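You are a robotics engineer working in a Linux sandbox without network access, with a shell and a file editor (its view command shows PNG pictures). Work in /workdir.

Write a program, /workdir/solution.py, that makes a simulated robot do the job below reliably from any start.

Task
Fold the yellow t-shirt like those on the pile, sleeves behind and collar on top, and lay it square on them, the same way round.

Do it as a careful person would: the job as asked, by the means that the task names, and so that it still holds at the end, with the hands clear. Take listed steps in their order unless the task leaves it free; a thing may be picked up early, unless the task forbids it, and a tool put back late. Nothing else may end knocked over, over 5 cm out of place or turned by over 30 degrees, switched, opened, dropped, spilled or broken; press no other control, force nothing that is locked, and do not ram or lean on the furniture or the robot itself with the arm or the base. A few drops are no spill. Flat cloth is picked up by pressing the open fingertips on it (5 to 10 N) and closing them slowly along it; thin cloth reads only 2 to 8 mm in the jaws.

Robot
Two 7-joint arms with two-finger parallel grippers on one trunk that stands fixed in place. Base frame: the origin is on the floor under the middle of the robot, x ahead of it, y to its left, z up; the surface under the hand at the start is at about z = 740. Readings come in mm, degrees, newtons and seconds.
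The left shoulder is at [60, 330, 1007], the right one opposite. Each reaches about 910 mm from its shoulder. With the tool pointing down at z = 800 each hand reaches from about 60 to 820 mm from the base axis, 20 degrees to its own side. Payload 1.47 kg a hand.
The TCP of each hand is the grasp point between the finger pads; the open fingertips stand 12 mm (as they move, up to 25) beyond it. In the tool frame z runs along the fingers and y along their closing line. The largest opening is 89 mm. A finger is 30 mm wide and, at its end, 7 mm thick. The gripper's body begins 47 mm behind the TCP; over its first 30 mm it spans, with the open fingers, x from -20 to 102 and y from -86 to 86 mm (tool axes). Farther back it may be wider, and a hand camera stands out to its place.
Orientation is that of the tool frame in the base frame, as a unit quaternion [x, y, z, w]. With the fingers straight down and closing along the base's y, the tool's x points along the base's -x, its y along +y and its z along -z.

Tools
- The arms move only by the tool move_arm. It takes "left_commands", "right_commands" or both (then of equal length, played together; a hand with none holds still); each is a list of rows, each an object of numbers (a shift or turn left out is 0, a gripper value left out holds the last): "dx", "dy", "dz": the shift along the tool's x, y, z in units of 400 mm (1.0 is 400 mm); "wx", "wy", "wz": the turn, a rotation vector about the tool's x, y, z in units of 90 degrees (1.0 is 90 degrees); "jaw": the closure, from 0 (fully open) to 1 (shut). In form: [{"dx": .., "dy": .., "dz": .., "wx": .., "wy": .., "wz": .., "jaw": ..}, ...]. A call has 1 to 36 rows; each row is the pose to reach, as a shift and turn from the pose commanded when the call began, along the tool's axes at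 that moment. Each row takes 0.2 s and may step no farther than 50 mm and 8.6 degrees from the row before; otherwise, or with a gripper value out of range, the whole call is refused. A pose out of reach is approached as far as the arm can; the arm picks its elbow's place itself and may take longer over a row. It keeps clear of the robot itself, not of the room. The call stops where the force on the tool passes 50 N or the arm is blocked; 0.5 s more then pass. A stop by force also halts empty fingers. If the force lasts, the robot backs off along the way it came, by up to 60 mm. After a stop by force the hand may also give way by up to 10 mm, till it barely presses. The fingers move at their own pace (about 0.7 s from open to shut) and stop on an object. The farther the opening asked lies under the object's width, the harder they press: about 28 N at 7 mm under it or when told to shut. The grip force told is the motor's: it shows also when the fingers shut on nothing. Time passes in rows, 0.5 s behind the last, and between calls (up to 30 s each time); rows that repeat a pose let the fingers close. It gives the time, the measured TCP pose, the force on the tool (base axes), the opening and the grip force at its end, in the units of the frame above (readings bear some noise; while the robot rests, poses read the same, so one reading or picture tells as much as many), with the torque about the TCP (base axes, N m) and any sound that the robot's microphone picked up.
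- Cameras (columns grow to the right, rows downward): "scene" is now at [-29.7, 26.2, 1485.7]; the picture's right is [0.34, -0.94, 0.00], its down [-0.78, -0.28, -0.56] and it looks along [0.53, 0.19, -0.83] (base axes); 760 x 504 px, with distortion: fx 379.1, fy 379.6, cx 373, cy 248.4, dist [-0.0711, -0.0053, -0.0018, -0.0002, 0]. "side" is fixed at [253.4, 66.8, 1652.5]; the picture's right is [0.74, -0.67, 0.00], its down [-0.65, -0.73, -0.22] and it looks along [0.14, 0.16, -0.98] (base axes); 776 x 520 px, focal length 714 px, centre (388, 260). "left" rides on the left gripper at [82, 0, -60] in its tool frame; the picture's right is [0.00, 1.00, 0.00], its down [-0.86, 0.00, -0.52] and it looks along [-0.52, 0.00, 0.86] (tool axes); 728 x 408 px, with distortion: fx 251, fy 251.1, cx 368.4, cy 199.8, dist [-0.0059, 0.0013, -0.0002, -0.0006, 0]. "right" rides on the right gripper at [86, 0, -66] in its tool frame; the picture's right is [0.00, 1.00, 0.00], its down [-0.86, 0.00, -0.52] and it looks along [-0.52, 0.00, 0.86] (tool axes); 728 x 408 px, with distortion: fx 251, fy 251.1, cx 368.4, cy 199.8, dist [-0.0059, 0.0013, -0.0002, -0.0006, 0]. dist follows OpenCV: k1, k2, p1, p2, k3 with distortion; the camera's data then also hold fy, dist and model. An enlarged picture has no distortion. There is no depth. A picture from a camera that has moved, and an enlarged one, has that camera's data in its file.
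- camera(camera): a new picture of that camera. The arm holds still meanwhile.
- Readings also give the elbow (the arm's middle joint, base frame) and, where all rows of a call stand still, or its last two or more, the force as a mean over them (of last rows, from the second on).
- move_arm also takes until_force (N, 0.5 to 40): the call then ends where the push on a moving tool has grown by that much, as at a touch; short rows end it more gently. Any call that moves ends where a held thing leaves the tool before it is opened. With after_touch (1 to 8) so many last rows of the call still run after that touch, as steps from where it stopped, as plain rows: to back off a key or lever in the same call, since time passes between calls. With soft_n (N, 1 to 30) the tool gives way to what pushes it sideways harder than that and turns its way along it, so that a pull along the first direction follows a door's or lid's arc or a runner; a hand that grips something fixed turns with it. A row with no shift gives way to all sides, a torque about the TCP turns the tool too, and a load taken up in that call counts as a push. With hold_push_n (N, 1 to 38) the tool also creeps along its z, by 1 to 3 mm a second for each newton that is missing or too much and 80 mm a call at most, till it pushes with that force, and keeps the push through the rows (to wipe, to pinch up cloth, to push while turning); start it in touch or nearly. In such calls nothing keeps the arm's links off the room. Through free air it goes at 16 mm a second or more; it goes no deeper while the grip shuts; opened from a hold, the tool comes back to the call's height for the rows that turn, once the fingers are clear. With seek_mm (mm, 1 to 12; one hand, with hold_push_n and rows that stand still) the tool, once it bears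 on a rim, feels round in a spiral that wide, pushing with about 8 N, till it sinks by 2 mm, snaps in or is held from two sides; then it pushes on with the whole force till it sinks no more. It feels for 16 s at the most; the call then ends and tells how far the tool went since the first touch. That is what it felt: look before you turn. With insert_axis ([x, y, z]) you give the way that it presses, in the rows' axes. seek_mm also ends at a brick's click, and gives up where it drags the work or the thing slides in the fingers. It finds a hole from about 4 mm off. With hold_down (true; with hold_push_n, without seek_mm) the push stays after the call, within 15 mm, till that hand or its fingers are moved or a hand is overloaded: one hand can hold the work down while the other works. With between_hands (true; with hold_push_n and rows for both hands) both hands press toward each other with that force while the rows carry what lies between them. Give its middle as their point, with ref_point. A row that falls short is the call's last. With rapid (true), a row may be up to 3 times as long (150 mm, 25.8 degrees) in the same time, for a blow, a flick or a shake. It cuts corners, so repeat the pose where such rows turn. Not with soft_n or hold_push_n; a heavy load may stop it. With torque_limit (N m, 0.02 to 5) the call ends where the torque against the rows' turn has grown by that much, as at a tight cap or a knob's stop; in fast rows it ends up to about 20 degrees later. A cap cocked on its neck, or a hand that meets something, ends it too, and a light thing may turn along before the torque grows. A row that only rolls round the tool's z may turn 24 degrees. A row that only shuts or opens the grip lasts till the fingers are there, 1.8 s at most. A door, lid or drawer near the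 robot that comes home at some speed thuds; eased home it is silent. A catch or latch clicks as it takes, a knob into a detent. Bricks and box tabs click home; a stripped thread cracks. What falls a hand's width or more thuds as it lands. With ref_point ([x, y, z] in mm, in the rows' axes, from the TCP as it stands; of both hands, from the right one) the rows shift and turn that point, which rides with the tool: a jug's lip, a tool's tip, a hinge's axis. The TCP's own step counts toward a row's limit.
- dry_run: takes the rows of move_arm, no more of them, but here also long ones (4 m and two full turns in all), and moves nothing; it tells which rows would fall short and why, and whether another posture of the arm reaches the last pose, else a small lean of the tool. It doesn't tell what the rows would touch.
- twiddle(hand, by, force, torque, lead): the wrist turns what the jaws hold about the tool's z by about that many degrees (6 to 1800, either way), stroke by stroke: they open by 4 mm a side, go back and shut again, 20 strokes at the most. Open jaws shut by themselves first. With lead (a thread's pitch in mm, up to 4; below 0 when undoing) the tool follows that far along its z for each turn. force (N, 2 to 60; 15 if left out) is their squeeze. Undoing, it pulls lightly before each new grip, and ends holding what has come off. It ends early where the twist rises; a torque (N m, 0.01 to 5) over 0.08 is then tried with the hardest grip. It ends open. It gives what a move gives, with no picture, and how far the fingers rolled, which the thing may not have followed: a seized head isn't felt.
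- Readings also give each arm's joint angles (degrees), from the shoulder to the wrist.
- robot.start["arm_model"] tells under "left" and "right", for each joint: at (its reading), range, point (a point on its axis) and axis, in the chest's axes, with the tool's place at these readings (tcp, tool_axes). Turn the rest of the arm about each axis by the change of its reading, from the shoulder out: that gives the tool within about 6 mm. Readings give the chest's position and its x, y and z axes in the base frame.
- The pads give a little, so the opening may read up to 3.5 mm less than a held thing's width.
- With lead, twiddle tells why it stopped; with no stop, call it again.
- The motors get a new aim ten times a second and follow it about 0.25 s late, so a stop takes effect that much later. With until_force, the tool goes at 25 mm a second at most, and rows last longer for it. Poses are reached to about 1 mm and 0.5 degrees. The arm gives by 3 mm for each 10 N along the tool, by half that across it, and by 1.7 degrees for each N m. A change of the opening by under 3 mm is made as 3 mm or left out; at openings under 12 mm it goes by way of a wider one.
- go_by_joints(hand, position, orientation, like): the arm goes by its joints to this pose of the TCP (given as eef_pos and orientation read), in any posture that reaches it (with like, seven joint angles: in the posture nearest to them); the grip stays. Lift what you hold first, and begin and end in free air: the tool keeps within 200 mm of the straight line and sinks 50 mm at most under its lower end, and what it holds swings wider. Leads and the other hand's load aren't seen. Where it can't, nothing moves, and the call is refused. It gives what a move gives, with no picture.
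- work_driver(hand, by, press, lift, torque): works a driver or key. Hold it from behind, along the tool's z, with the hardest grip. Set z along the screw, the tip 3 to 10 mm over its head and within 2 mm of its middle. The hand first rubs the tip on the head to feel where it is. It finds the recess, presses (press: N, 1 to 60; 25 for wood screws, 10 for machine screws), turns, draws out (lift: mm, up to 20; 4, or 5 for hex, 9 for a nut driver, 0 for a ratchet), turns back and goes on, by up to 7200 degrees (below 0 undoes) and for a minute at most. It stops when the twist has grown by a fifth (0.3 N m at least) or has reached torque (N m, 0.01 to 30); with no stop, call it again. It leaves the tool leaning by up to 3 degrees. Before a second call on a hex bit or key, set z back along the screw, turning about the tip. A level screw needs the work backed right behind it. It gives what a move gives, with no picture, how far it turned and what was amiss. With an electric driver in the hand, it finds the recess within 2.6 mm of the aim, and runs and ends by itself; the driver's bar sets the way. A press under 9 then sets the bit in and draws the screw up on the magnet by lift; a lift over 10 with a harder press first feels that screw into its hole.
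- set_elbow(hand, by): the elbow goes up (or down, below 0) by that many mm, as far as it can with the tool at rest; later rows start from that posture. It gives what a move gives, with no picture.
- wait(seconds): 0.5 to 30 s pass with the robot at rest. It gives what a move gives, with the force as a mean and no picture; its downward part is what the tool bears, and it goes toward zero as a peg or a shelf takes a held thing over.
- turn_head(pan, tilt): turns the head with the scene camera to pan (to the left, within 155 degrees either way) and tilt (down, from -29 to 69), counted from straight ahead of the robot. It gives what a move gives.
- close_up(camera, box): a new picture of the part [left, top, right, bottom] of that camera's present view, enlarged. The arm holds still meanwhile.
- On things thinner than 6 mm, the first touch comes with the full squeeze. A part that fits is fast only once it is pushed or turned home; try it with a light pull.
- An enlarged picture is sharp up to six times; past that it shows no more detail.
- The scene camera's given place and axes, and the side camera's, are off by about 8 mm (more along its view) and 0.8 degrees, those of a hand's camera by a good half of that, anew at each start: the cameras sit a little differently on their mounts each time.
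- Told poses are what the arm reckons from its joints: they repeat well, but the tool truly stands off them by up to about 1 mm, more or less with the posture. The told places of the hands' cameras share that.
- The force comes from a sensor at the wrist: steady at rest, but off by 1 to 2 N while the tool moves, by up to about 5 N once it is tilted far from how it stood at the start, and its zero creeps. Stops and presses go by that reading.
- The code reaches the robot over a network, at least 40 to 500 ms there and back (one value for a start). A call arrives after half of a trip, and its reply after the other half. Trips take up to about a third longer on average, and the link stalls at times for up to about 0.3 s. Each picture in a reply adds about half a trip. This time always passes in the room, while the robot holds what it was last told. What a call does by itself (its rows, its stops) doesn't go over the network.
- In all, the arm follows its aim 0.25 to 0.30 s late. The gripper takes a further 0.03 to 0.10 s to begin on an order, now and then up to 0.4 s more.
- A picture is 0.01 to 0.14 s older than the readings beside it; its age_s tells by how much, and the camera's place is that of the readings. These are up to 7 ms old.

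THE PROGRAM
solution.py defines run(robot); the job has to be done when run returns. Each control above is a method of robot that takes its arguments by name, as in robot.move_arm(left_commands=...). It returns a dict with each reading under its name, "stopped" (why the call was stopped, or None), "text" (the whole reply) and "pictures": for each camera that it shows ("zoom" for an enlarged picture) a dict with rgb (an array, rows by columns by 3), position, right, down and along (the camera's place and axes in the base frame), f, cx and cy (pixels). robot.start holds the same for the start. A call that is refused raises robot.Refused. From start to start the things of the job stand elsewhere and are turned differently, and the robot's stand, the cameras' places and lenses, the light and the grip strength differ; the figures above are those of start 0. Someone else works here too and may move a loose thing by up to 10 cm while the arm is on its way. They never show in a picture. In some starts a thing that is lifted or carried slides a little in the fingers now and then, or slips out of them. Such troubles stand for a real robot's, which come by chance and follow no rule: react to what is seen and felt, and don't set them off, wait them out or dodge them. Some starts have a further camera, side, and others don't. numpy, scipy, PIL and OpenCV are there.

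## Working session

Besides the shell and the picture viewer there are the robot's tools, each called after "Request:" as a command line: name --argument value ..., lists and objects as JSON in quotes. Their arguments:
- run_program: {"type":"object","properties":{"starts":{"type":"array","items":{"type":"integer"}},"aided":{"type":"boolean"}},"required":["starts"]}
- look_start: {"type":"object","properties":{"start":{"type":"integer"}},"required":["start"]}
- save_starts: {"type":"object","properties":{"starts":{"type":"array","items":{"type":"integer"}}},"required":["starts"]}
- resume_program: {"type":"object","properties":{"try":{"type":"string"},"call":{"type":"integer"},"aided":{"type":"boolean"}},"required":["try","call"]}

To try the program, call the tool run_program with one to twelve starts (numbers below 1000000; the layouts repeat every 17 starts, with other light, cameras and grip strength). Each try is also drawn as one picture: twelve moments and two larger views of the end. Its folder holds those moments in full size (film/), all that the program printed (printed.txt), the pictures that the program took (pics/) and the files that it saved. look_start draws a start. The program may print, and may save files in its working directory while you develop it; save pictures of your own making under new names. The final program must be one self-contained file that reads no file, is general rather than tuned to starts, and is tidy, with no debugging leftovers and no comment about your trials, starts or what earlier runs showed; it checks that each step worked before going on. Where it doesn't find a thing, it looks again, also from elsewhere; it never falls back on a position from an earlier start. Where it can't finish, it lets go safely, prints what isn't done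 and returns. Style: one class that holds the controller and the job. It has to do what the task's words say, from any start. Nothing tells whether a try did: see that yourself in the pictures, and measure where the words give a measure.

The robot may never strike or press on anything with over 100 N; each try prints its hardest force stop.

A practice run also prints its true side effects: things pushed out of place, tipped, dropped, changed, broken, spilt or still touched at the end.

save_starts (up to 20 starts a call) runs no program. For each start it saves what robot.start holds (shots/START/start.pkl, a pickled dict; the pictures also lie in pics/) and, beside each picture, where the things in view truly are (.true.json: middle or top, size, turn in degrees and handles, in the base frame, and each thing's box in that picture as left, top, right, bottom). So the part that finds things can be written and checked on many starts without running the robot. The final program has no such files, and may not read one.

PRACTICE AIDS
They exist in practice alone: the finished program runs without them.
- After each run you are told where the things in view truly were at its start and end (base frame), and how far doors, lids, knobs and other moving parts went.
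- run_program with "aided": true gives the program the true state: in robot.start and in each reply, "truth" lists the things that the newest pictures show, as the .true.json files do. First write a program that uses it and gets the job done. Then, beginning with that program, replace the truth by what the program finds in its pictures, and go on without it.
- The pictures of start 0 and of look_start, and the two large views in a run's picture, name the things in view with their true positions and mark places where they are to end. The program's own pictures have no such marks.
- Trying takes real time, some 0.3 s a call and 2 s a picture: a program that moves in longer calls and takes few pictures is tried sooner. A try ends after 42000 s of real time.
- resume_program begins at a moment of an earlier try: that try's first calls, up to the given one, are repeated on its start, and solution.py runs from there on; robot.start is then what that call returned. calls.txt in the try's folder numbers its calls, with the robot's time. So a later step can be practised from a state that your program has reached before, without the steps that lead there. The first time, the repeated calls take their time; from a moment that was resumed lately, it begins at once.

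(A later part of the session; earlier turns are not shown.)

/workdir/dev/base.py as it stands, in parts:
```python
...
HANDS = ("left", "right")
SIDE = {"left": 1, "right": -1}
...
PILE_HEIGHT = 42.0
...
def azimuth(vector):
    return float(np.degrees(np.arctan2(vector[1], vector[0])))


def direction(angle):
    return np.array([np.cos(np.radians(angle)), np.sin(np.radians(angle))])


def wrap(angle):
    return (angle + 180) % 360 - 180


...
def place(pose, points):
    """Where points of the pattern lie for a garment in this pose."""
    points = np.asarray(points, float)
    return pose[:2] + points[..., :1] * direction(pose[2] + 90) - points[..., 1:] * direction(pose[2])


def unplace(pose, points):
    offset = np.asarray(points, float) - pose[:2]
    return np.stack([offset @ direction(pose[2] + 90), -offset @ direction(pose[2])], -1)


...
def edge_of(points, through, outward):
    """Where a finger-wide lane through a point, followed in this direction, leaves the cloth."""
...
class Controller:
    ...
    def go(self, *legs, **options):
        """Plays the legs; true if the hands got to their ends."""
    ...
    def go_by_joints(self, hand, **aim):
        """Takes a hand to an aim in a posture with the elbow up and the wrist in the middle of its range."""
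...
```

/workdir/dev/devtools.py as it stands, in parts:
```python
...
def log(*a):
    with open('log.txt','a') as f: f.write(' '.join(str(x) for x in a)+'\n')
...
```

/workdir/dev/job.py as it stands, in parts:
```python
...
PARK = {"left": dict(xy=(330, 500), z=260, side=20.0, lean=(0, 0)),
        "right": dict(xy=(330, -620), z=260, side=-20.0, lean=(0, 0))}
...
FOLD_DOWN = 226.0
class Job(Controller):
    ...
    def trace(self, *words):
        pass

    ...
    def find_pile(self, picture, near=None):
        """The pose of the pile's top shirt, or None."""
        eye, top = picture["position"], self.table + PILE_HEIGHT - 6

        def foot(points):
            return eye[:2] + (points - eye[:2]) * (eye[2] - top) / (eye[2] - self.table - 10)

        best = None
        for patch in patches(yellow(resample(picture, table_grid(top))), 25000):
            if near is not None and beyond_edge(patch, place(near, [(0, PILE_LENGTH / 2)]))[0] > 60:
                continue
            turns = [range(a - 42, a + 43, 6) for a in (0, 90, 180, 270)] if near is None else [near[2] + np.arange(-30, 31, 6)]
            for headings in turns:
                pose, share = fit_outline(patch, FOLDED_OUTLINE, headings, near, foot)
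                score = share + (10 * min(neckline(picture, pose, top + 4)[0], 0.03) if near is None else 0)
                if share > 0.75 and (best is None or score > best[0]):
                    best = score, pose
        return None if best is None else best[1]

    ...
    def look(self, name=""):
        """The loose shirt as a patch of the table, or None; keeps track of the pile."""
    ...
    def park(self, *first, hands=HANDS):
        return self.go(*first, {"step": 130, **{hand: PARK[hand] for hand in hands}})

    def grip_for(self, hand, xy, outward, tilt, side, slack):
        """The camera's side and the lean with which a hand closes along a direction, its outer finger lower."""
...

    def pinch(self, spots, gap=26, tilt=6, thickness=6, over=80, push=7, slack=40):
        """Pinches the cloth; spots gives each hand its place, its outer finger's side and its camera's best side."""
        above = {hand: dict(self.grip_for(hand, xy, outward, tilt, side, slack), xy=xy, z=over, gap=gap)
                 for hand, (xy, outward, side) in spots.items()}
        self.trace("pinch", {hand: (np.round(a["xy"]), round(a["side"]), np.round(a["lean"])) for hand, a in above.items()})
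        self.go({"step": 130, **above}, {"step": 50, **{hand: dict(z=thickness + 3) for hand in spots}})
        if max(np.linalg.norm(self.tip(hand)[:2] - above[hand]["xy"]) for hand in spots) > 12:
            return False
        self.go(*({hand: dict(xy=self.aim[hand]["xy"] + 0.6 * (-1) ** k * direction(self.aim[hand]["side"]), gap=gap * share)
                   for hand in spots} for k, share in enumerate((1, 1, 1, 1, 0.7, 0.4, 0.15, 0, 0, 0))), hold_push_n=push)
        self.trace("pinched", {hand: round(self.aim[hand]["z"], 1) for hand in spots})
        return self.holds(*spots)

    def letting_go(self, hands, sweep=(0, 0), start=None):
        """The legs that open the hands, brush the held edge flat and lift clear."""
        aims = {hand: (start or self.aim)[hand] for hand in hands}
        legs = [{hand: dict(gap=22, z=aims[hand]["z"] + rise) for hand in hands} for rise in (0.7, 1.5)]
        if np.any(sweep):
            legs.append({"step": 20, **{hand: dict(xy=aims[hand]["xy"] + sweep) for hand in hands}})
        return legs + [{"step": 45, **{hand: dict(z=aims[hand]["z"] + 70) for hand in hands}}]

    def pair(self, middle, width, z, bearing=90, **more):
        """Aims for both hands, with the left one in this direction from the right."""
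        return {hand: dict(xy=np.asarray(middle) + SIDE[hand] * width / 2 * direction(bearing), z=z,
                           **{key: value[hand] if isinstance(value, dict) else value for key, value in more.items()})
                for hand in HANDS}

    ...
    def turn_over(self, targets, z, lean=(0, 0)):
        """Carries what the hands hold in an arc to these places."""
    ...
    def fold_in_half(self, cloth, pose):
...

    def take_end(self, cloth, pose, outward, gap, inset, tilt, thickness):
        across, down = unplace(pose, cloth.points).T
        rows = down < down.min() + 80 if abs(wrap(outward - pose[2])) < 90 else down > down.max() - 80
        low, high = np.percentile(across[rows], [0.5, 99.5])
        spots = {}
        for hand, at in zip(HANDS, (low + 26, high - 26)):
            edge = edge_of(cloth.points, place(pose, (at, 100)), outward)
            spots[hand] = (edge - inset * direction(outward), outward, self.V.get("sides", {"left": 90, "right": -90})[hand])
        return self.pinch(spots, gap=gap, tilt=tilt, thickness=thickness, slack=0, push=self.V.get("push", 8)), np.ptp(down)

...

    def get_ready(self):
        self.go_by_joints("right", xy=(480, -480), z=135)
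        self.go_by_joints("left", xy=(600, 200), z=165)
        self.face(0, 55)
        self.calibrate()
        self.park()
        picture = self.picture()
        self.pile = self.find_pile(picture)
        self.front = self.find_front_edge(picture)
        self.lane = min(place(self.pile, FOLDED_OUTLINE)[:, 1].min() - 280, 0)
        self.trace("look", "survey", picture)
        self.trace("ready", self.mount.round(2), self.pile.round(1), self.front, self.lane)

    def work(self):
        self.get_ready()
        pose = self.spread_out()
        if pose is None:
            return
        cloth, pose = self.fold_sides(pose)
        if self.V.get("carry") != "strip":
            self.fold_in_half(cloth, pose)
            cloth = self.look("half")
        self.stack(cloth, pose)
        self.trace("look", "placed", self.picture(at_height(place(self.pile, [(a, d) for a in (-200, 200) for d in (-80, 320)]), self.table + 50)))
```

```bash
cd /workdir && python3 - <<'E'
import re
s=open('dev/job.py').read()
s=s.replace("if share > 0.75 and (best is None","if share > 0.52 and (best is None")
s=s.replace('''    def pinch(self, spots, gap=26, tilt=6, thickness=6, over=80, push=7, slack=40):
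        """Pinches the cloth; spots gives each hand its place, its outer finger's side and its camera's best side."""
        above = {hand: dict(self.grip_for(hand, xy, outward, tilt, side, slack), xy=xy, z=over, gap=gap)
                 for hand, (xy, outward, side) in spots.items()}
''','''    def pinch(self, spots, gap=26, tilt=6, thickness=6, over=80, push=7, slack=40, grips=None):
        """Pinches the cloth; spots gives each hand its place, its outer finger's side and its camera's best side."""
        above = {hand: dict(grips[hand] if grips else self.grip_for(hand, xy, outward, tilt, side, slack), xy=xy, z=over, gap=gap)
                 for hand, (xy, outward, side) in spots.items()}
''')
a=s.index("    def take_end("); b=s.index("    def get_ready")
s=s[:a]+'''    def splayed(self, lean, bearing=90):
        return {hand: np.asarray(lean) - SIDE[hand] * self.V.get("splay", 10) * direction(bearing) for hand in HANDS}

    def take_end(self, cloth, pose, outward, sides, gap, inset, tilt, thickness):
        across, down = unplace(pose, cloth.points).T
        rows = down < down.min() + 80 if abs(wrap(outward - pose[2])) < 90 else down > down.max() - 80
        low, high = np.percentile(across[rows], [0.5, 99.5])
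        middle, half = (low + high) / 2, max((high - low) / 2 - 24, 69 if self.V.get("splay", 10) else 60)
        spots, leans = {}, self.splayed(-tilt * direction(outward), pose[2] - 90)
        for hand in HANDS:
            edge = edge_of(cloth.points, place(pose, (middle - SIDE[hand] * half, 100)), outward)
            spots[hand] = (edge - inset * direction(outward), outward, 0)
        grips = {hand: dict(side=sides[hand] + wrap(pose[2] - 180), lean=leans[hand]) for hand in HANDS}
        return self.pinch(spots, gap=gap, thickness=thickness, push=self.V.get("push", 8), grips=grips), np.ptp(down)

    def fold_collar_down(self, cloth, pose):
        top = unplace(pose, cloth.points)[:, 1].min()
        if not self.take_end(cloth, pose, pose[2], {"left": -90, "right": -90}, 28, 5, 6, 12)[0]:
            return False
        targets = {}
        for hand in HANDS:
            across, down = unplace(pose, self.aim[hand]["xy"])
            targets[hand] = place(pose, (across, 2 * (top + FOLD_DOWN) - down + 8))
        held = self.turn_over(targets, 22, 30 * direction(pose[2]))
        self.park(*self.letting_go(HANDS, sweep=-25 * direction(pose[2])))
        return held

    def straighten(self):
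        for hand in HANDS:
            if abs(self.state[hand + "_joint angles"][2]) > 30:
                self.go_by_joints(hand, **PARK[hand])

    def stack(self, cloth, pose):
        how = self.V.get("carry", "fold")
        gap = self.V.get("gap", 40)
        sides = self.V.get("sides", {hand: 90 if how == "fold" else -90 for hand in HANDS})
        far = how in ("fold", "upright")
        held, length = self.take_end(cloth, pose, pose[2] + 180 * far, sides, gap, gap / 2 - 9, self.V.get("tilt", 12), 20)
        if not held:
            return False
        self.trace("hands")
        width, sides = self.width(), {hand: self.aim[hand]["side"] for hand in HANDS}
        middle = (self.aim["left"]["xy"] + self.aim["right"]["xy"]) / 2
        bearing = azimuth(self.aim["left"]["xy"] - self.aim["right"]["xy"])
        hanging = length - (22 if how == "fold" else 35)
        toward = direction(pose[2]) * (1 if far else -1)
        clear = hanging + PILE_HEIGHT + 30
        upright = self.splayed((0, 0), bearing)
        self.go({"step": 35, **self.pair(middle + 0.3 * hanging * toward, width, 0.55 * hanging, bearing)},
                {"step": 35, **self.pair(middle + 0.75 * hanging * toward, width, hanging, bearing, lean=upright)},
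                {"step": 35, **self.pair(middle + 0.75 * hanging * toward, width, clear, bearing, lean=upright)})
        self.trace("hanging")
        pile = self.pile
        ahead = direction(pile[2])

        def at(down, z, lean=0):
            return {"step": 32, **self.pair(place(pile, (0, down)), width, PILE_HEIGHT + z, pile[2] + 90,
                                            lean=self.splayed(lean * ahead, pile[2] + 90),
                                            side={hand: sides[hand] + wrap(pile[2] - pose[2] + 180) for hand in HANDS})}

        if how == "fold":
            self.go(at(-25, clear - PILE_HEIGHT), {"rows": 1})
            self.trace("hanging")
            self.go(at(-25, hanging - 18), at(0.4 * hanging, 0.66 * hanging, 10), at(hanging - 16, 40, 25), at(hanging, 12, 25))
            sweep = -ahead
        else:
            lean = -25 if how == "collar" else -12
            self.go(at(length + 20, clear - PILE_HEIGHT), {"rows": 1})
            self.trace("hanging")
            self.go(at(length + 20, hanging - 18), at(length - 0.4 * hanging, 0.66 * hanging, -10), at(51, 40, lean), at(35, 12, lean))
            sweep = ahead
        self.trace("hanging")
        self.park(*self.letting_go(HANDS, sweep=sweep * self.V.get("last_sweep", 0)))
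        return True

'''+s[b:]
s=s.replace('''        if self.V.get("carry") != "strip":
            self.fold_in_half(cloth, pose)
            cloth = self.look("half")
''','''        if self.V.get("carry") == "upright":
            self.fold_collar_down(cloth, pose)
        else:
            self.fold_in_half(cloth, pose)
        self.straighten()
        cloth = self.look("half")
        if self.V.get("carry") == "upright":
            pose = np.r_[place(pose, (0, FOLD_DOWN)), pose[2]]
''')
open('dev/job.py','w').write(s)
E
cat dev/t_ghost.py; python3 dev/t_ghost.py '7:{"carry":"upright"}' ; grep -E "SHORT|pinch|REF" /tmp/f/log.txt | cut -c1-250 | tail -8;  python3 dev/t_ghost.py '0:{"carry":"collar"}' ; grep -E "SHORT|pinch|REF" /tmp/f/log.txt | cut -c1-250 | tail -5; python3 dev/t_ghost.py '0:{}' ; grep -E "SHORT|pinch|REF" /tmp/f/log.txt | cut -c1-250 | tail -5
```

```text
import sys,os,json; sys.path[:0]=['/workdir/dev']; os.makedirs('/tmp/f',exist_ok=True); os.chdir('/tmp/f'); open('log.txt','w')
from ghost import *; import fake
class G(Ghost):
    def calibrate(s): pass
    def find_pile(s,p,near=None): c=[x for x in s.state['truth'] if 'folded' in x['name']][0]['centre']; return np.array([c[0]+103,c[1],1.])
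    def find_front_edge(s,p): return s.pile[0]-295
for a in sys.argv[1:]:
    n,v=a.split(':',1); log('=====',a); g=G(fake.Fake(int(n))); g.V=json.loads(v); g.work()
   pinch {'right': (array([ 413., -371.]), 385, array([-3.,  5.]))}
   pinched {'right': np.float64(9.0)}
   pinch {'right': (array([ 684., -308.]), 360, array([0., 6.]))}
   pinched {'right': np.float64(9.0)}
   pinch {'left': (array([292., -87.]), -90, array([  6., -10.])), 'right': (array([ 292., -225.]), -90, array([ 6., 10.]))}
   pinched {'left': np.float64(15.0), 'right': np.float64(15.0)}
   pinch {'left': (array([492., -87.]), -90, array([-12., -10.])), 'right': (array([ 492., -225.]), -90, array([-12.,  10.]))}
   pinched {'left': np.float64(23.0), 'right': np.float64(23.0)}
   pinched {'right': np.float64(9.0)}
   pinch {'left': (array([686.,  82.]), 0, array([  0., -10.])), 'right': (array([686., -82.]), 360, array([-0., 10.]))}
   pinched {'left': np.float64(15.0), 'right': np.float64(15.0)}
   pinch {'left': (array([296.,  69.]), -90, array([ 12., -10.])), 'right': (array([298., -69.]), -90, array([12., 10.]))}
   pinched {'left': np.float64(23.0), 'right': np.float64(23.0)}
   pinched {'right': np.float64(9.0)}
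   pinch {'left': (array([686.,  82.]), 0, array([  0., -10.])), 'right': (array([686., -82.]), 360, array([-0., 10.]))}
   pinched {'left': np.float64(15.0), 'right': np.float64(15.0)}
   pinch {'left': (array([492.,  69.]), 90, array([-12., -10.])), 'right': (array([492., -69.]), 90, array([-12.,  10.]))}
   pinched {'left': np.float64(23.0), 'right': np.float64(23.0)}
```

```bash
cd /workdir && mkdir -p dev/r012 && cp dev/base.py dev/job.py dev/devtools.py dev/r012/ && cat > solution.py <<'E'
import sys; sys.path.insert(0,'/workdir/dev/r012')
import traceback
from devtools import *
OUT={'sides':{'left':90,'right':-90},'splay':0}
VAR={7:{},0:{},10:dict(OUT),1:{'carry':'collar'},2:{'carry':'upright'},4:{'hem_first':1},8:{'carry':'upright','hem_first':1},13:{'carry':'collar','hem_first':1},14:dict(OUT,last_sweep=20),11:{'carry':'upright'},6:{'gap':30},3:{'gap':50}}
class X(Traced,Job): pass
def run(robot):
    g=X(robot); g.V=dict(VAR[int(os.getcwd().split('start')[-1])],turns=8)
    try: g.work()
    except Exception: log(traceback.format_exc())
E
```

```text
(no output)
```

Request:
run_program --starts '[7,0,10,1,2,4,8,13,14,11,6,3]' --aided true

```text
start 7: the program ran to its end; ended at 158 s after 82 calls; force stops 0; side effects: none; picture: runs/012_start7/film.png
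truly, at the start (base frame, mm): yellow t-shirt middle [386.0, -69.0, 770.0], its own corners (two of the hem, then the upper outer ends) [[361.0, -91.0, 751.0], [387.0, -87.0, 741.0], [470.0, -129.0, 741.0], [329.0, 17.0, 742.0]], the middle of its top edge [423.0, -37.0, 742.0], 22% lying open; folded yellow t-shirt middle [392.0, 215.0, 771.0], turned -89.0 degrees; folded yellow t-shirt middle [402.0, 220.0, 750.0], turned -91.0 degrees
truly, at the end (base frame, mm): yellow t-shirt middle [381.0, 216.0, 792.0], its own corners (two of the hem, then the upper outer ends) [[467.0, 314.0, 742.0], [461.0, 114.0, 751.0], [353.0, 160.0, 788.0], [479.0, 239.0, 786.0]], the middle of its top edge [498.0, 189.0, 783.0], 34% lying open; folded yellow t-shirt middle [392.0, 215.0, 771.0], turned -89.0 degrees; folded yellow t-shirt middle [402.0, 220.0, 750.0], turned -91.0 degrees

start 0: the program ran to its end; ended at 129 s after 69 calls; force stops 0; side effects: tee is still touched; picture: runs/012_start0/film.png
truly, at the start (base frame, mm): yellow t-shirt middle [432.0, 152.0, 770.0], its own corners (two of the hem, then the upper outer ends) [[400.0, 146.0, 751.0], [424.0, 136.0, 741.0], [473.0, 57.0, 741.0], [430.0, 255.0, 742.0]], the middle of its top edge [481.0, 160.0, 742.0], 22% lying open; folded yellow t-shirt middle [392.0, 465.0, 771.0], turned -89.0 degrees; folded yellow t-shirt middle [402.0, 469.0, 750.0], turned -91.0 degrees
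truly, at the end (base frame, mm): yellow t-shirt middle [666.0, -27.0, 758.0], its own corners (two of the hem, then the upper outer ends) [[712.0, -209.0, 745.0], [653.0, -188.0, 752.0], [560.0, 17.0, 740.0], [712.0, -83.0, 746.0]], the middle of its top edge [658.0, 155.0, 765.0], 26% lying open

start 10: the program ran to its end; ended at 146 s after 59 calls; force stops 0; side effects: tee is still touched; picture: runs/012_start10/film.png
truly, at the start (base frame, mm): yellow t-shirt middle [599.0, -4.0, 770.0], its own corners (two of the hem, then the upper outer ends) [[571.0, -22.0, 751.0], [597.0, -22.0, 741.0], [673.0, -76.0, 741.0], [556.0, 90.0, 742.0]], the middle of its top edge [640.0, 22.0, 742.0], 22% lying open; folded yellow t-shirt middle [592.0, 266.0, 771.0], turned -89.0 degrees; folded yellow t-shirt middle [602.0, 270.0, 750.0], turned -91.0 degrees
truly, at the end (base frame, mm): yellow t-shirt middle [544.0, -121.0, 752.0], its own corners (two of the hem, then the upper outer ends) [[728.0, 79.0, 761.0], [581.0, -60.0, 742.0], [427.0, -330.0, 743.0], [539.0, -101.0, 741.0]], the middle of its top edge [387.0, -123.0, 739.0], 49% lying open; folded yellow t-shirt middle [592.0, 266.0, 771.0], turned -89.0 degrees; folded yellow t-shirt middle [602.0, 270.0, 750.0], turned -91.0 degrees; box leaflet middle [1091.0, 190.0, 873.0], turned -90.0 degrees

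start 1: the program ran to its end; ended at 131 s after 72 calls; force stops 0; side effects: none; picture: runs/012_start1/film.png
truly, at the start (base frame, mm): yellow t-shirt middle [574.0, -35.0, 770.0], its own corners (two of the hem, then the upper outer ends) [[542.0, -43.0, 751.0], [566.0, -52.0, 741.0], [617.0, -130.0, 741.0], [569.0, 67.0, 742.0]], the middle of its top edge [623.0, -26.0, 742.0], 22% lying open; folded yellow t-shirt middle [542.0, 216.0, 771.0], turned -89.0 degrees; folded yellow t-shirt middle [552.0, 220.0, 750.0], turned -91.0 degrees
truly, at the end (base frame, mm): yellow t-shirt middle [436.0, 224.0, 753.0], its own corners (two of the hem, then the upper outer ends) [[634.0, 294.0, 793.0], [631.0, 101.0, 780.0], [312.0, 96.0, 709.0], [329.0, 226.0, 740.0]], the middle of its top edge [334.0, 254.0, 632.0], 51% lying open; folded yellow t-shirt middle [542.0, 216.0, 771.0], turned -89.0 degrees; folded yellow t-shirt middle [552.0, 220.0, 750.0], turned -91.0 degrees

start 2: the program ran to its end; ended at 117 s after 64 calls; force stops 0; side effects: tee is still touched; picture: runs/012_start2/film.png
truly, at the start (base frame, mm): yellow t-shirt middle [517.0, -100.0, 770.0], its own corners (two of the hem, then the upper outer ends) [[485.0, -109.0, 751.0], [509.0, -117.0, 741.0], [564.0, -193.0, 741.0], [506.0, 2.0, 742.0]], the middle of its top edge [564.0, -89.0, 742.0], 22% lying open; folded yellow t-shirt middle [442.0, 215.0, 771.0], turned -89.0 degrees; folded yellow t-shirt middle [452.0, 220.0, 750.0], turned -91.0 degrees
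truly, at the end (base frame, mm): yellow t-shirt middle [619.0, -174.0, 755.0], its own corners (two of the hem, then the upper outer ends) [[724.0, -103.0, 744.0], [688.0, -208.0, 747.0], [604.0, -230.0, 753.0], [555.0, -158.0, 763.0]], the middle of its top edge [747.0, -155.0, 750.0], 30% lying open; box leaflet middle [941.0, 140.0, 873.0], turned -90.0 degrees; folded yellow t-shirt middle [442.0, 215.0, 771.0], turned -89.0 degrees; folded yellow t-shirt middle [452.0, 220.0, 750.0], turned -91.0 degrees

start 4: the program ran to its end; ended at 125 s after 69 calls; force stops 0; side effects: none; picture: runs/012_start4/film.png
truly, at the start (base frame, mm): yellow t-shirt middle [602.0, -45.0, 770.0], its own corners (two of the hem, then the upper outer ends) [[569.0, -47.0, 751.0], [591.0, -60.0, 741.0], [628.0, -146.0, 741.0], [615.0, 57.0, 742.0]], the middle of its top edge [651.0, -45.0, 742.0], 22% lying open; folded yellow t-shirt middle [492.0, 266.0, 771.0], turned -89.0 degrees; folded yellow t-shirt middle [502.0, 270.0, 750.0], turned -91.0 degrees
truly, at the end (base frame, mm): yellow t-shirt middle [489.0, 262.0, 796.0], its own corners (two of the hem, then the upper outer ends) [[583.0, 297.0, 786.0], [565.0, 174.0, 748.0], [521.0, 313.0, 803.0], [510.0, 233.0, 797.0]], the middle of its top edge [602.0, 257.0, 785.0], 30% lying open; folded yellow t-shirt middle [492.0, 266.0, 771.0], turned -89.0 degrees; folded yellow t-shirt middle [502.0, 270.0, 750.0], turned -91.0 degrees

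start 8: the program ran to its end; ended at 134 s after 66 calls; force stops 0; side effects: none; picture: runs/012_start8/film.png
truly, at the start (base frame, mm): yellow t-shirt middle [533.0, 65.0, 770.0], its own corners (two of the hem, then the upper outer ends) [[502.0, 56.0, 751.0], [526.0, 48.0, 741.0], [582.0, -27.0, 741.0], [522.0, 167.0, 742.0]], the middle of its top edge [581.0, 77.0, 742.0], 22% lying open; folded yellow t-shirt middle [442.0, 365.0, 771.0], turned -89.0 degrees; folded yellow t-shirt middle [452.0, 370.0, 750.0], turned -91.0 degrees
truly, at the end (base frame, mm): yellow t-shirt middle [393.0, 359.0, 781.0], its own corners (two of the hem, then the upper outer ends) [[484.0, 457.0, 786.0], [464.0, 296.0, 786.0], [326.0, 201.0, 755.0], [306.0, 403.0, 763.0]], the middle of its top edge [249.0, 326.0, 744.0], 45% lying open; folded yellow t-shirt middle [442.0, 365.0, 771.0], turned -89.0 degrees; folded yellow t-shirt middle [452.0, 370.0, 750.0], turned -91.0 degrees

start 13: the program ran to its end; ended at 114 s after 62 calls; force stops 0; side effects: tee is still touched; picture: runs/012_start13/film.png
truly, at the start (base frame, mm): yellow t-shirt middle [519.0, -68.0, 770.0], its own corners (two of the hem, then the upper outer ends) [[486.0, -77.0, 751.0], [511.0, -85.0, 741.0], [564.0, -161.0, 741.0], [510.0, 34.0, 742.0]], the middle of its top edge [566.0, -58.0, 742.0], 22% lying open; folded yellow t-shirt middle [392.0, 215.0, 771.0], turned -89.0 degrees; folded yellow t-shirt middle [402.0, 220.0, 750.0], turned -91.0 degrees
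truly, at the end (base frame, mm): yellow t-shirt middle [419.0, -161.0, 757.0], its own corners (two of the hem, then the upper outer ends) [[396.0, -102.0, 781.0], [410.0, -211.0, 778.0], [390.0, -216.0, 746.0], [426.0, -193.0, 746.0]], the middle of its top edge [301.0, -170.0, 742.0], 26% lying open; folded yellow t-shirt middle [392.0, 215.0, 771.0], turned -89.0 degrees; folded yellow t-shirt middle [402.0, 220.0, 750.0], turned -91.0 degrees

start 14: the program ran to its end; ended at 117 s after 55 calls; force stops 0; side effects: none; picture: runs/012_start14/film.png
truly, at the start (base frame, mm): yellow t-shirt middle [392.0, -28.0, 770.0], its own corners (two of the hem, then the upper outer ends) [[360.0, -38.0, 751.0], [384.0, -45.0, 741.0], [441.0, -119.0, 741.0], [379.0, 74.0, 742.0]], the middle of its top edge [439.0, -16.0, 742.0], 22% lying open; folded yellow t-shirt middle [392.0, 265.0, 771.0], turned -89.0 degrees; folded yellow t-shirt middle [402.0, 270.0, 750.0], turned -91.0 degrees; box leaflet middle [891.0, 190.0, 873.0], turned -90.0 degrees
truly, at the end (base frame, mm): yellow t-shirt middle [339.0, -351.0, 761.0], its own corners (two of the hem, then the upper outer ends) [[402.0, -268.0, 762.0], [265.0, -248.0, 758.0], [421.0, -336.0, 741.0], [430.0, -389.0, 745.0]], the middle of its top edge [381.0, -331.0, 762.0], 30% lying open

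start 11: the program ran to its end; ended at 144 s after 74 calls; force stops 0; side effects: tee is still touched; picture: runs/012_start11/film.png
truly, at the start (base frame, mm): yellow t-shirt middle [589.0, -5.0, 770.0], its own corners (two of the hem, then the upper outer ends) [[556.0, -9.0, 751.0], [579.0, -20.0, 741.0], [623.0, -103.0, 741.0], [594.0, 98.0, 742.0]], the middle of its top edge [638.0, 0.0, 742.0], 22% lying open; folded yellow t-shirt middle [592.0, 265.0, 771.0], turned -89.0 degrees; folded yellow t-shirt middle [602.0, 269.0, 750.0], turned -91.0 degrees
truly, at the end (base frame, mm): yellow t-shirt middle [645.0, -99.0, 752.0], its own corners (two of the hem, then the upper outer ends) [[818.0, 33.0, 742.0], [791.0, -271.0, 748.0], [543.0, -67.0, 753.0], [580.0, -33.0, 755.0]], the middle of its top edge [513.0, -18.0, 742.0], 51% lying open; box leaflet middle [1091.0, 190.0, 873.0], turned -90.0 degrees; folded yellow t-shirt middle [592.0, 265.0, 771.0], turned -89.0 degrees; folded yellow t-shirt middle [602.0, 269.0, 750.0], turned -91.0 degrees

start 6: the program ran to its end; ended at 133 s after 64 calls; force stops 0; side effects: tee is still touched; picture: runs/012_start6/film.png
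truly, at the start (base frame, mm): yellow t-shirt middle [614.0, -16.0, 770.0], its own corners (two of the hem, then the upper outer ends) [[586.0, -34.0, 751.0], [612.0, -34.0, 741.0], [689.0, -87.0, 741.0], [570.0, 78.0, 742.0]], the middle of its top edge [655.0, 11.0, 742.0], 22% lying open; folded yellow t-shirt middle [492.0, 266.0, 771.0], turned -89.0 degrees; folded yellow t-shirt middle [502.0, 270.0, 750.0], turned -91.0 degrees
truly, at the end (base frame, mm): yellow t-shirt middle [416.0, -84.0, 754.0], its own corners (two of the hem, then the upper outer ends) [[400.0, 3.0, 773.0], [366.0, -145.0, 784.0], [401.0, -36.0, 752.0], [407.0, -98.0, 754.0]], the middle of its top edge [311.0, -93.0, 742.0], 25% lying open; folded yellow t-shirt middle [492.0, 266.0, 771.0], turned -89.0 degrees; folded yellow t-shirt middle [502.0, 270.0, 750.0], turned -91.0 degrees

start 3: the program ran to its end; ended at 144 s after 79 calls; force stops 0; side effects: none; picture: runs/012_start3/film.png
truly, at the start (base frame, mm): yellow t-shirt middle [523.0, -96.0, 770.0], its own corners (two of the hem, then the upper outer ends) [[493.0, -111.0, 751.0], [519.0, -114.0, 741.0], [587.0, -178.0, 741.0], [493.0, 2.0, 742.0]], the middle of its top edge [567.0, -76.0, 742.0], 22% lying open; folded yellow t-shirt middle [442.0, 215.0, 771.0], turned -89.0 degrees; folded yellow t-shirt middle [452.0, 220.0, 750.0], turned -91.0 degrees
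truly, at the end (base frame, mm): yellow t-shirt middle [452.0, 221.0, 796.0], its own corners (two of the hem, then the upper outer ends) [[523.0, 240.0, 783.0], [544.0, 135.0, 771.0], [431.0, 223.0, 787.0], [486.0, 207.0, 798.0]], the middle of its top edge [557.0, 235.0, 802.0], 26% lying open; folded yellow t-shirt middle [442.0, 215.0, 771.0], turned -89.0 degrees; folded yellow t-shirt middle [452.0, 220.0, 750.0], turned -91.0 degrees
```

```bash
cd /workdir; for s in 7 0 10 1 2 4 8 13 14 11 6 3; do echo "== $s"; grep -E "turn |fits|neckline|STOP|REFUSED|NOT THERE|Error|fold |half|hang " runs/012_start$s/log.txt | grep -v "view\|turn_head" | sed -E 's/np.float64//g; s/^ +//; s/([0-9]\.[0-9])[0-9]{3,}/\1/g' | cut -c1-130 | tr '\n' ';'; echo; done; cat dev/views.py dev/tops.py
```

```text
== 7
turn 0 [] None;turn 1 ['left'] None;turn 2 ['left', 'right'] None;#24 move_arm rows 12 wall 157/1384 t=40.2 STOP stopped in row 10 (left hand): the force on the tool changed by as much as was aske;hang 458;fits [398. -69. 166.] 0.42 [ 409. -103.  175.] 0.98;turn 3 ['left', 'right'] 280.3;hang 282;fits [ 284. -166.  182.] 0.85 [310. -69. 156.] 0.66;neckline 0.063 [ 6 -3];turn 4 ['left', 'right'] 282.0;hang 282;fits [ 279. -149.  179.] 0.99 [306. -91. 165.] 0.39;neckline 0.002 [-6  2];fold sleeve 88;fold sleeve 94;half 17 {'left': (436.0), 'right': (452.8)};
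== 0
turn 0 [] None;turn 1 ['left'] None;turn 2 ['left', 'right'] None;#24 move_arm rows 12 wall 113/1506 t=38.4 STOP stopped in row 6 (right hand): the force on the tool changed by as much as was aske;hang 413;fits [402.  34. 170.] 0.42 [416.  12. 177.] 0.95;turn 3 ['left', 'right'] 280.0;hang 281;fits [280. -34. 184.] 0.71 [303.  71. 158.] 0.61;turn 4 ['left', 'right'] None;#39 move_arm rows 7 wall 130/3130 t=69.0 STOP stopped in row 7 (right hand): the force on the tool changed by as much as was asked;hang 484;fits [483. -30. 172.] 0.41 [507.  10. 162.] 0.67;turn 5 ['left', 'right'] None;#47 move_arm rows 10 wall 63/3931 t=85.7 STOP stopped in row 7 (left hand): the force on the tool changed by as much as was asked;;hang 453;fits [503.  44. 152.] 0.35 [515.   3. 158.] 0.52;turn 6 ['left', 'right'] None;#55 move_arm rows 10 wall 69/4512 t=102.8 STOP stopped in row 8 (right hand): the force on the tool changed by as much as was aske;hang 460;fits [ 586. -174.  223.] 0.41 [562.  78. 151.] 0.41;turn 7 ['left', 'right'] None;#63 move_arm rows 15 wall 59/4931 t=118.8 STOP stopped in row 8 (right hand): the force on the tool changed by as much as was aske;hang 411;fits [592. 132. 145.] 0.38 [574.  71. 152.] 0.36;
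== 10
turn 0 [] None;turn 1 ['left'] None;turn 2 ['left', 'right'] None;#24 move_arm rows 11 wall 131/1465 t=51.5 STOP stopped in row 10 (left hand): the force on the tool changed by as much as was aske;hang 463;fits [507. -33. 159.] 0.59 [512. -61. 170.] 0.63;turn 3 ['left', 'right'] None;#32 move_arm rows 9 wall 112/2685 t=72.9 STOP stopped in row 5 (left hand): the force on the tool changed by as much as was asked;;hang 436;fits [501. -50. 168.] 0.41 [512. -77. 175.] 0.99;turn 4 ['left', 'right'] 280.8;hang 284;fits [ 386. -154.  185.] 0.69 [395. -96. 166.] 0.61;turn 5 ['left', 'right'] None;#46 move_arm rows 9 wall 91/4079 t=107.1 STOP stopped in row 5 (left hand): the held thing left the tool; the commanded pose is no;NOT THERE;hang 360;turn 6 ['right'] None;turn 7 [] None;
== 1
turn 0 [] None;turn 1 ['left'] None;turn 2 ['left', 'right'] None;#24 move_arm rows 13 wall 118/1325 t=39.7 STOP stopped in row 5 (left hand): the force on the tool changed by as much as was asked;hang 403;fits [ 463. -209.  185.] 0.35 [ 478. -162.  181.] 0.89;turn 3 ['left', 'right'] 281.9;hang 282;fits [ 346. -167.  181.] 0.94 [377. -68. 154.] 0.64;neckline 0.003 [-12  13];fold sleeve 116;fold sleeve 100;half 12 {'left': (443.1), 'right': (408.3)};
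== 2
turn 0 [] None;turn 1 ['left'] None;turn 2 ['left', 'right'] None;#24 move_arm rows 10 wall 136/1269 t=39.6 STOP stopped in row 8 (left hand): the force on the tool changed by as much as was asked;hang 458;fits [390. -80. 170.] 0.38 [405. -94. 175.] 0.98;turn 3 ['left', 'right'] 280.6;hang 281;fits [ 279. -183.  184.] 0.76 [315. -88. 163.] 0.68;neckline 0.002 [-12  12];fold sleeve 116;fold sleeve 63;fold hem 53;
== 4
turn 0 [] None;turn 1 ['left'] None;turn 2 ['left', 'right'] None;#24 move_arm rows 13 wall 162/1485 t=39.8 STOP stopped in row 5 (left hand): the force on the tool changed by as much as was asked;hang 399;fits [ 421. -156.  178.] 0.39 [ 434. -116.  181.] 0.97;turn 3 ['left', 'right'] 281.0;hang 281;fits [ 298. -116.  180.] 0.88 [329. -14. 153.] 0.64;neckline 0.002 [20  8];fold sleeve 125;fold sleeve 136;half 20 {'left': (397.7), 'right': (434.2)};
== 8
turn 0 [] None;turn 1 ['left'] None;turn 2 ['left', 'right'] None;#24 move_arm rows 15 wall 160/1508 t=43.8 STOP stopped in row 11 (right hand): the force on the tool changed by as much as was ask;hang 432;fits [413. -44. 179.] 0.41 [428.   8. 180.] 0.96;turn 3 ['left', 'right'] 281.5;hang 280;fits [276. -53. 185.] 0.8 [287.  18. 162.] 0.63;neckline 0.006 [-10  11];fold sleeve 90;fold sleeve 74;
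== 13
turn 0 [] None;turn 1 ['left'] None;turn 2 ['left', 'right'] None;#24 move_arm rows 11 wall 150/1383 t=42.0 STOP stopped in row 10 (right hand): the force on the tool changed by as much as was ask;hang 465;fits [401. -92. 171.] 0.4 [ 416. -113.  177.] 0.83;turn 3 ['left', 'right'] 281.1;hang 283;fits [ 285. -158.  180.] 0.88 [319. -56. 156.] 0.65;neckline 0.003 [-8  9];fold sleeve 124;fold sleeve 70;half 18 {'left': (423.6), 'right': (412.8)};
== 14
turn 0 [] None;turn 1 ['left'] None;turn 2 ['left'] None;#27 move_arm rows 26 wall 245/1724 t=58.0 STOP stopped in row 13 (left hand): the held thing left the tool; the commanded pose is ;NOT THERE;turn 3 [] None;turn 4 [] None;turn 5 [] None;#43 move_arm rows 23 wall 138/3097 t=96.6 STOP stopped in row 7 (left hand): the held thing left the tool; the commanded pose is n;NOT THERE;turn 6 [] None;#47 move_arm rows 15 wall 75/3219 t=105.8 STOP stopped in row 13 (left hand): the arm was blocked (hand on something outside); the;NOT THERE;turn 7 [] None;#51 move_arm REFUSED row 1 steps farther than a row can; nothing moved;NOT THERE;NOT THERE;
== 11
turn 0 [] None;turn 1 ['left'] None;turn 2 ['left', 'right'] None;#24 move_arm rows 11 wall 129/1310 t=41.9 STOP stopped in row 10 (left hand): the force on the tool changed by as much as was aske;hang 460;fits [526.  39. 146.] 0.62 [496. -48. 169.] 0.64;turn 3 ['left', 'right'] None;#32 move_arm rows 8 wall 86/2214 t=58.7 STOP stopped in row 4 (left hand): the force on the tool changed by as much as was asked; ;hang 436;fits [511. -44. 167.] 0.41 [523. -77. 175.] 0.94;turn 4 ['right'] 280.8;turn 5 ['left', 'right'] 281.0;hang 278;fits [ 388. -124.  182.] 0.99 [404. -56. 160.] 0.6;neckline 0.002 [ 2 10];fold sleeve 78;fold sleeve 81;
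== 6
turn 0 [] None;turn 1 ['left'] None;turn 2 ['left', 'right'] None;#24 move_arm rows 10 wall 161/1435 t=46.4 STOP stopped in row 10 (right hand): the force on the tool changed by as much as was ask;hang 482;fits [407.  -6. 164.] 0.42 [417. -47. 174.] 0.9;turn 3 ['left', 'right'] 280.1;hang 278;fits [303. -80. 176.] 0.95 [342.  14. 151.] 0.64;neckline 0.004 [ 8 -2];fold sleeve 111;fold sleeve 144;fold hem 52;half 11 {'left': (436.7), 'right': (421.1)};
== 3
turn 0 [] None;turn 1 ['left'] None;turn 2 ['left', 'right'] None;#24 move_arm rows 12 wall 147/1335 t=39.9 STOP stopped in row 11 (left hand): the force on the tool changed by as much as was aske;hang 463;fits [440. -22. 147.] 0.54 [ 414. -103.  169.] 0.63;turn 3 ['left', 'right'] None;#32 move_arm rows 10 wall 92/2134 t=54.1 STOP stopped in row 5 (left hand): the force on the tool changed by as much as was asked;;hang 431;fits [402. -75. 164.] 0.42 [ 411. -117.  173.] 0.95;turn 4 ['left', 'right'] 280.2;hang 279;fits [ 284. -175.  182.] 0.93 [311. -73. 158.] 0.65;neckline 0.001 [-10  13];fold sleeve 118;fold sleeve 111;half 12 {'left': (446.3), 'right': (433.2)};
import sys,glob,pickle,os; sys.path.insert(0,'/workdir/dev')
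from vis import *; from mont import mont
def show(f):
    p,t,st=pickle.load(open(f,'rb')); im=p['rgb'][:,:,::-1].copy()
    sh=[x for x in (t or []) if x['name']=='yellow t-shirt']
    if sh:
        for P,c,l in zip(sh[0]['own_corners']+[sh[0]['neck']],[(255,0,0),(255,0,0),(0,0,255),(0,0,255),(0,200,0)],'01SSn'):
            u=project(p,P)
            if np.isfinite(u).all(): cv2.circle(im,(int(u[0]),int(u[1])),5,c,-1)
    return im
if __name__=='__main__':
    fs=[f for pat in sys.argv[3:] for f in sorted(glob.glob(pat),key=lambda f:(int(f.split('start')[1].split('/')[0]),f))]
    mont([show(f) for f in fs],'/workdir/dev/view/m.png',int(sys.argv[1]),int(sys.argv[2]),[f.split('/')[1][9:]+' '+os.path.basename(f)[:-4] for f in fs])
import sys,glob,pickle,os; sys.path.insert(0,'/workdir/dev')
from vis import *; from mont import mont
def show(f,half=300,z=744,dots=True):
    p,t,st=pickle.load(open(f,'rb'))
    sh=[x for x in (t or []) if x['name']=='yellow t-shirt']
    im=top(p,150,1000,-800,150,z,4.0); m=cv2.morphologyEx(yellow(im).astype(np.uint8),cv2.MORPH_OPEN,np.ones((3,3)))
    n,l,s,c=cv2.connectedComponentsWithStats(m); k=1+np.argmax(s[1:,4]); cx=1000-4*(s[k,1]+s[k,3]/2); cy=150-4*(s[k,0]+s[k,2]/2)
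    cx,cy=round(cx/50)*50,round(cy/50)*50
    im=top(p,cx-half,cx+half,cy-half,cy+half,z,1.0)[:,:,::-1].copy()
    for k in range(0,2*half,50):
        for j in range(0,2*half,50): cv2.circle(im,(k,j),1,(255,255,255),-1)
    if sh and dots:
        for P,c in zip(sh[0]['own_corners']+[sh[0]['neck']],[(255,0,0),(255,0,0),(0,0,255),(0,0,255),(0,200,0)]):
            cv2.circle(im,(int(cy+half-P[1]),int(cx+half-P[0])),3,c,-1)
    cv2.putText(im,f'{cx},{cy}',(4,2*half-8),0,0.5,(0,0,0),1)
    return im
if __name__=='__main__':
    fs=[f for pat in sys.argv[4:] for f in sorted(glob.glob(pat),key=lambda f:(int(f.split('start')[1].split('/')[0]),f))]
    mont([show(f,int(sys.argv[3])) for f in fs],'/workdir/dev/view/m.png',int(sys.argv[1]),int(sys.argv[2]),[f.split('/')[1][9:]+' '+os.path.basename(f)[:-4] for f in fs])
```

```bash
cd /workdir && for s in 7 3 4 1; do ls runs/012_start$s/*.pkl | sed 's/.*\///; s/.pkl//' | tr '\n' ' '; echo; done; python3 dev/tops.py 4 480 300 'runs/012_start*/v*_flat.pkl'
```

```text
v01_survey v02_heap v03_rope v04_hang v05_laid v06_hang v07_laid v08_neck v09_swap v10_hang v11_laid v12_neck v13_flat v14_side_left v15_side_right v16_half v17_grip v18_hang v19_hang v20_hang v21_placed 
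v01_survey v02_heap v03_rope v04_hang v05_laid v06_hang v07_laid v08_hang v09_laid v10_neck v11_flat v12_side_left v13_side_right v14_half v15_grip v16_hang v17_hang v18_hang v19_placed 
v01_survey v02_heap v03_rope v04_hang v05_laid v06_hang v07_laid v08_neck v09_flat v10_side_left v11_side_right v12_half v13_grip v14_hang v15_hang v16_hang v17_placed 
v01_survey v02_heap v03_rope v04_hang v05_laid v06_hang v07_laid v08_neck v09_flat v10_side_left v11_side_right v12_half v13_grip v14_hang v15_hang v16_hang v17_placed 
```

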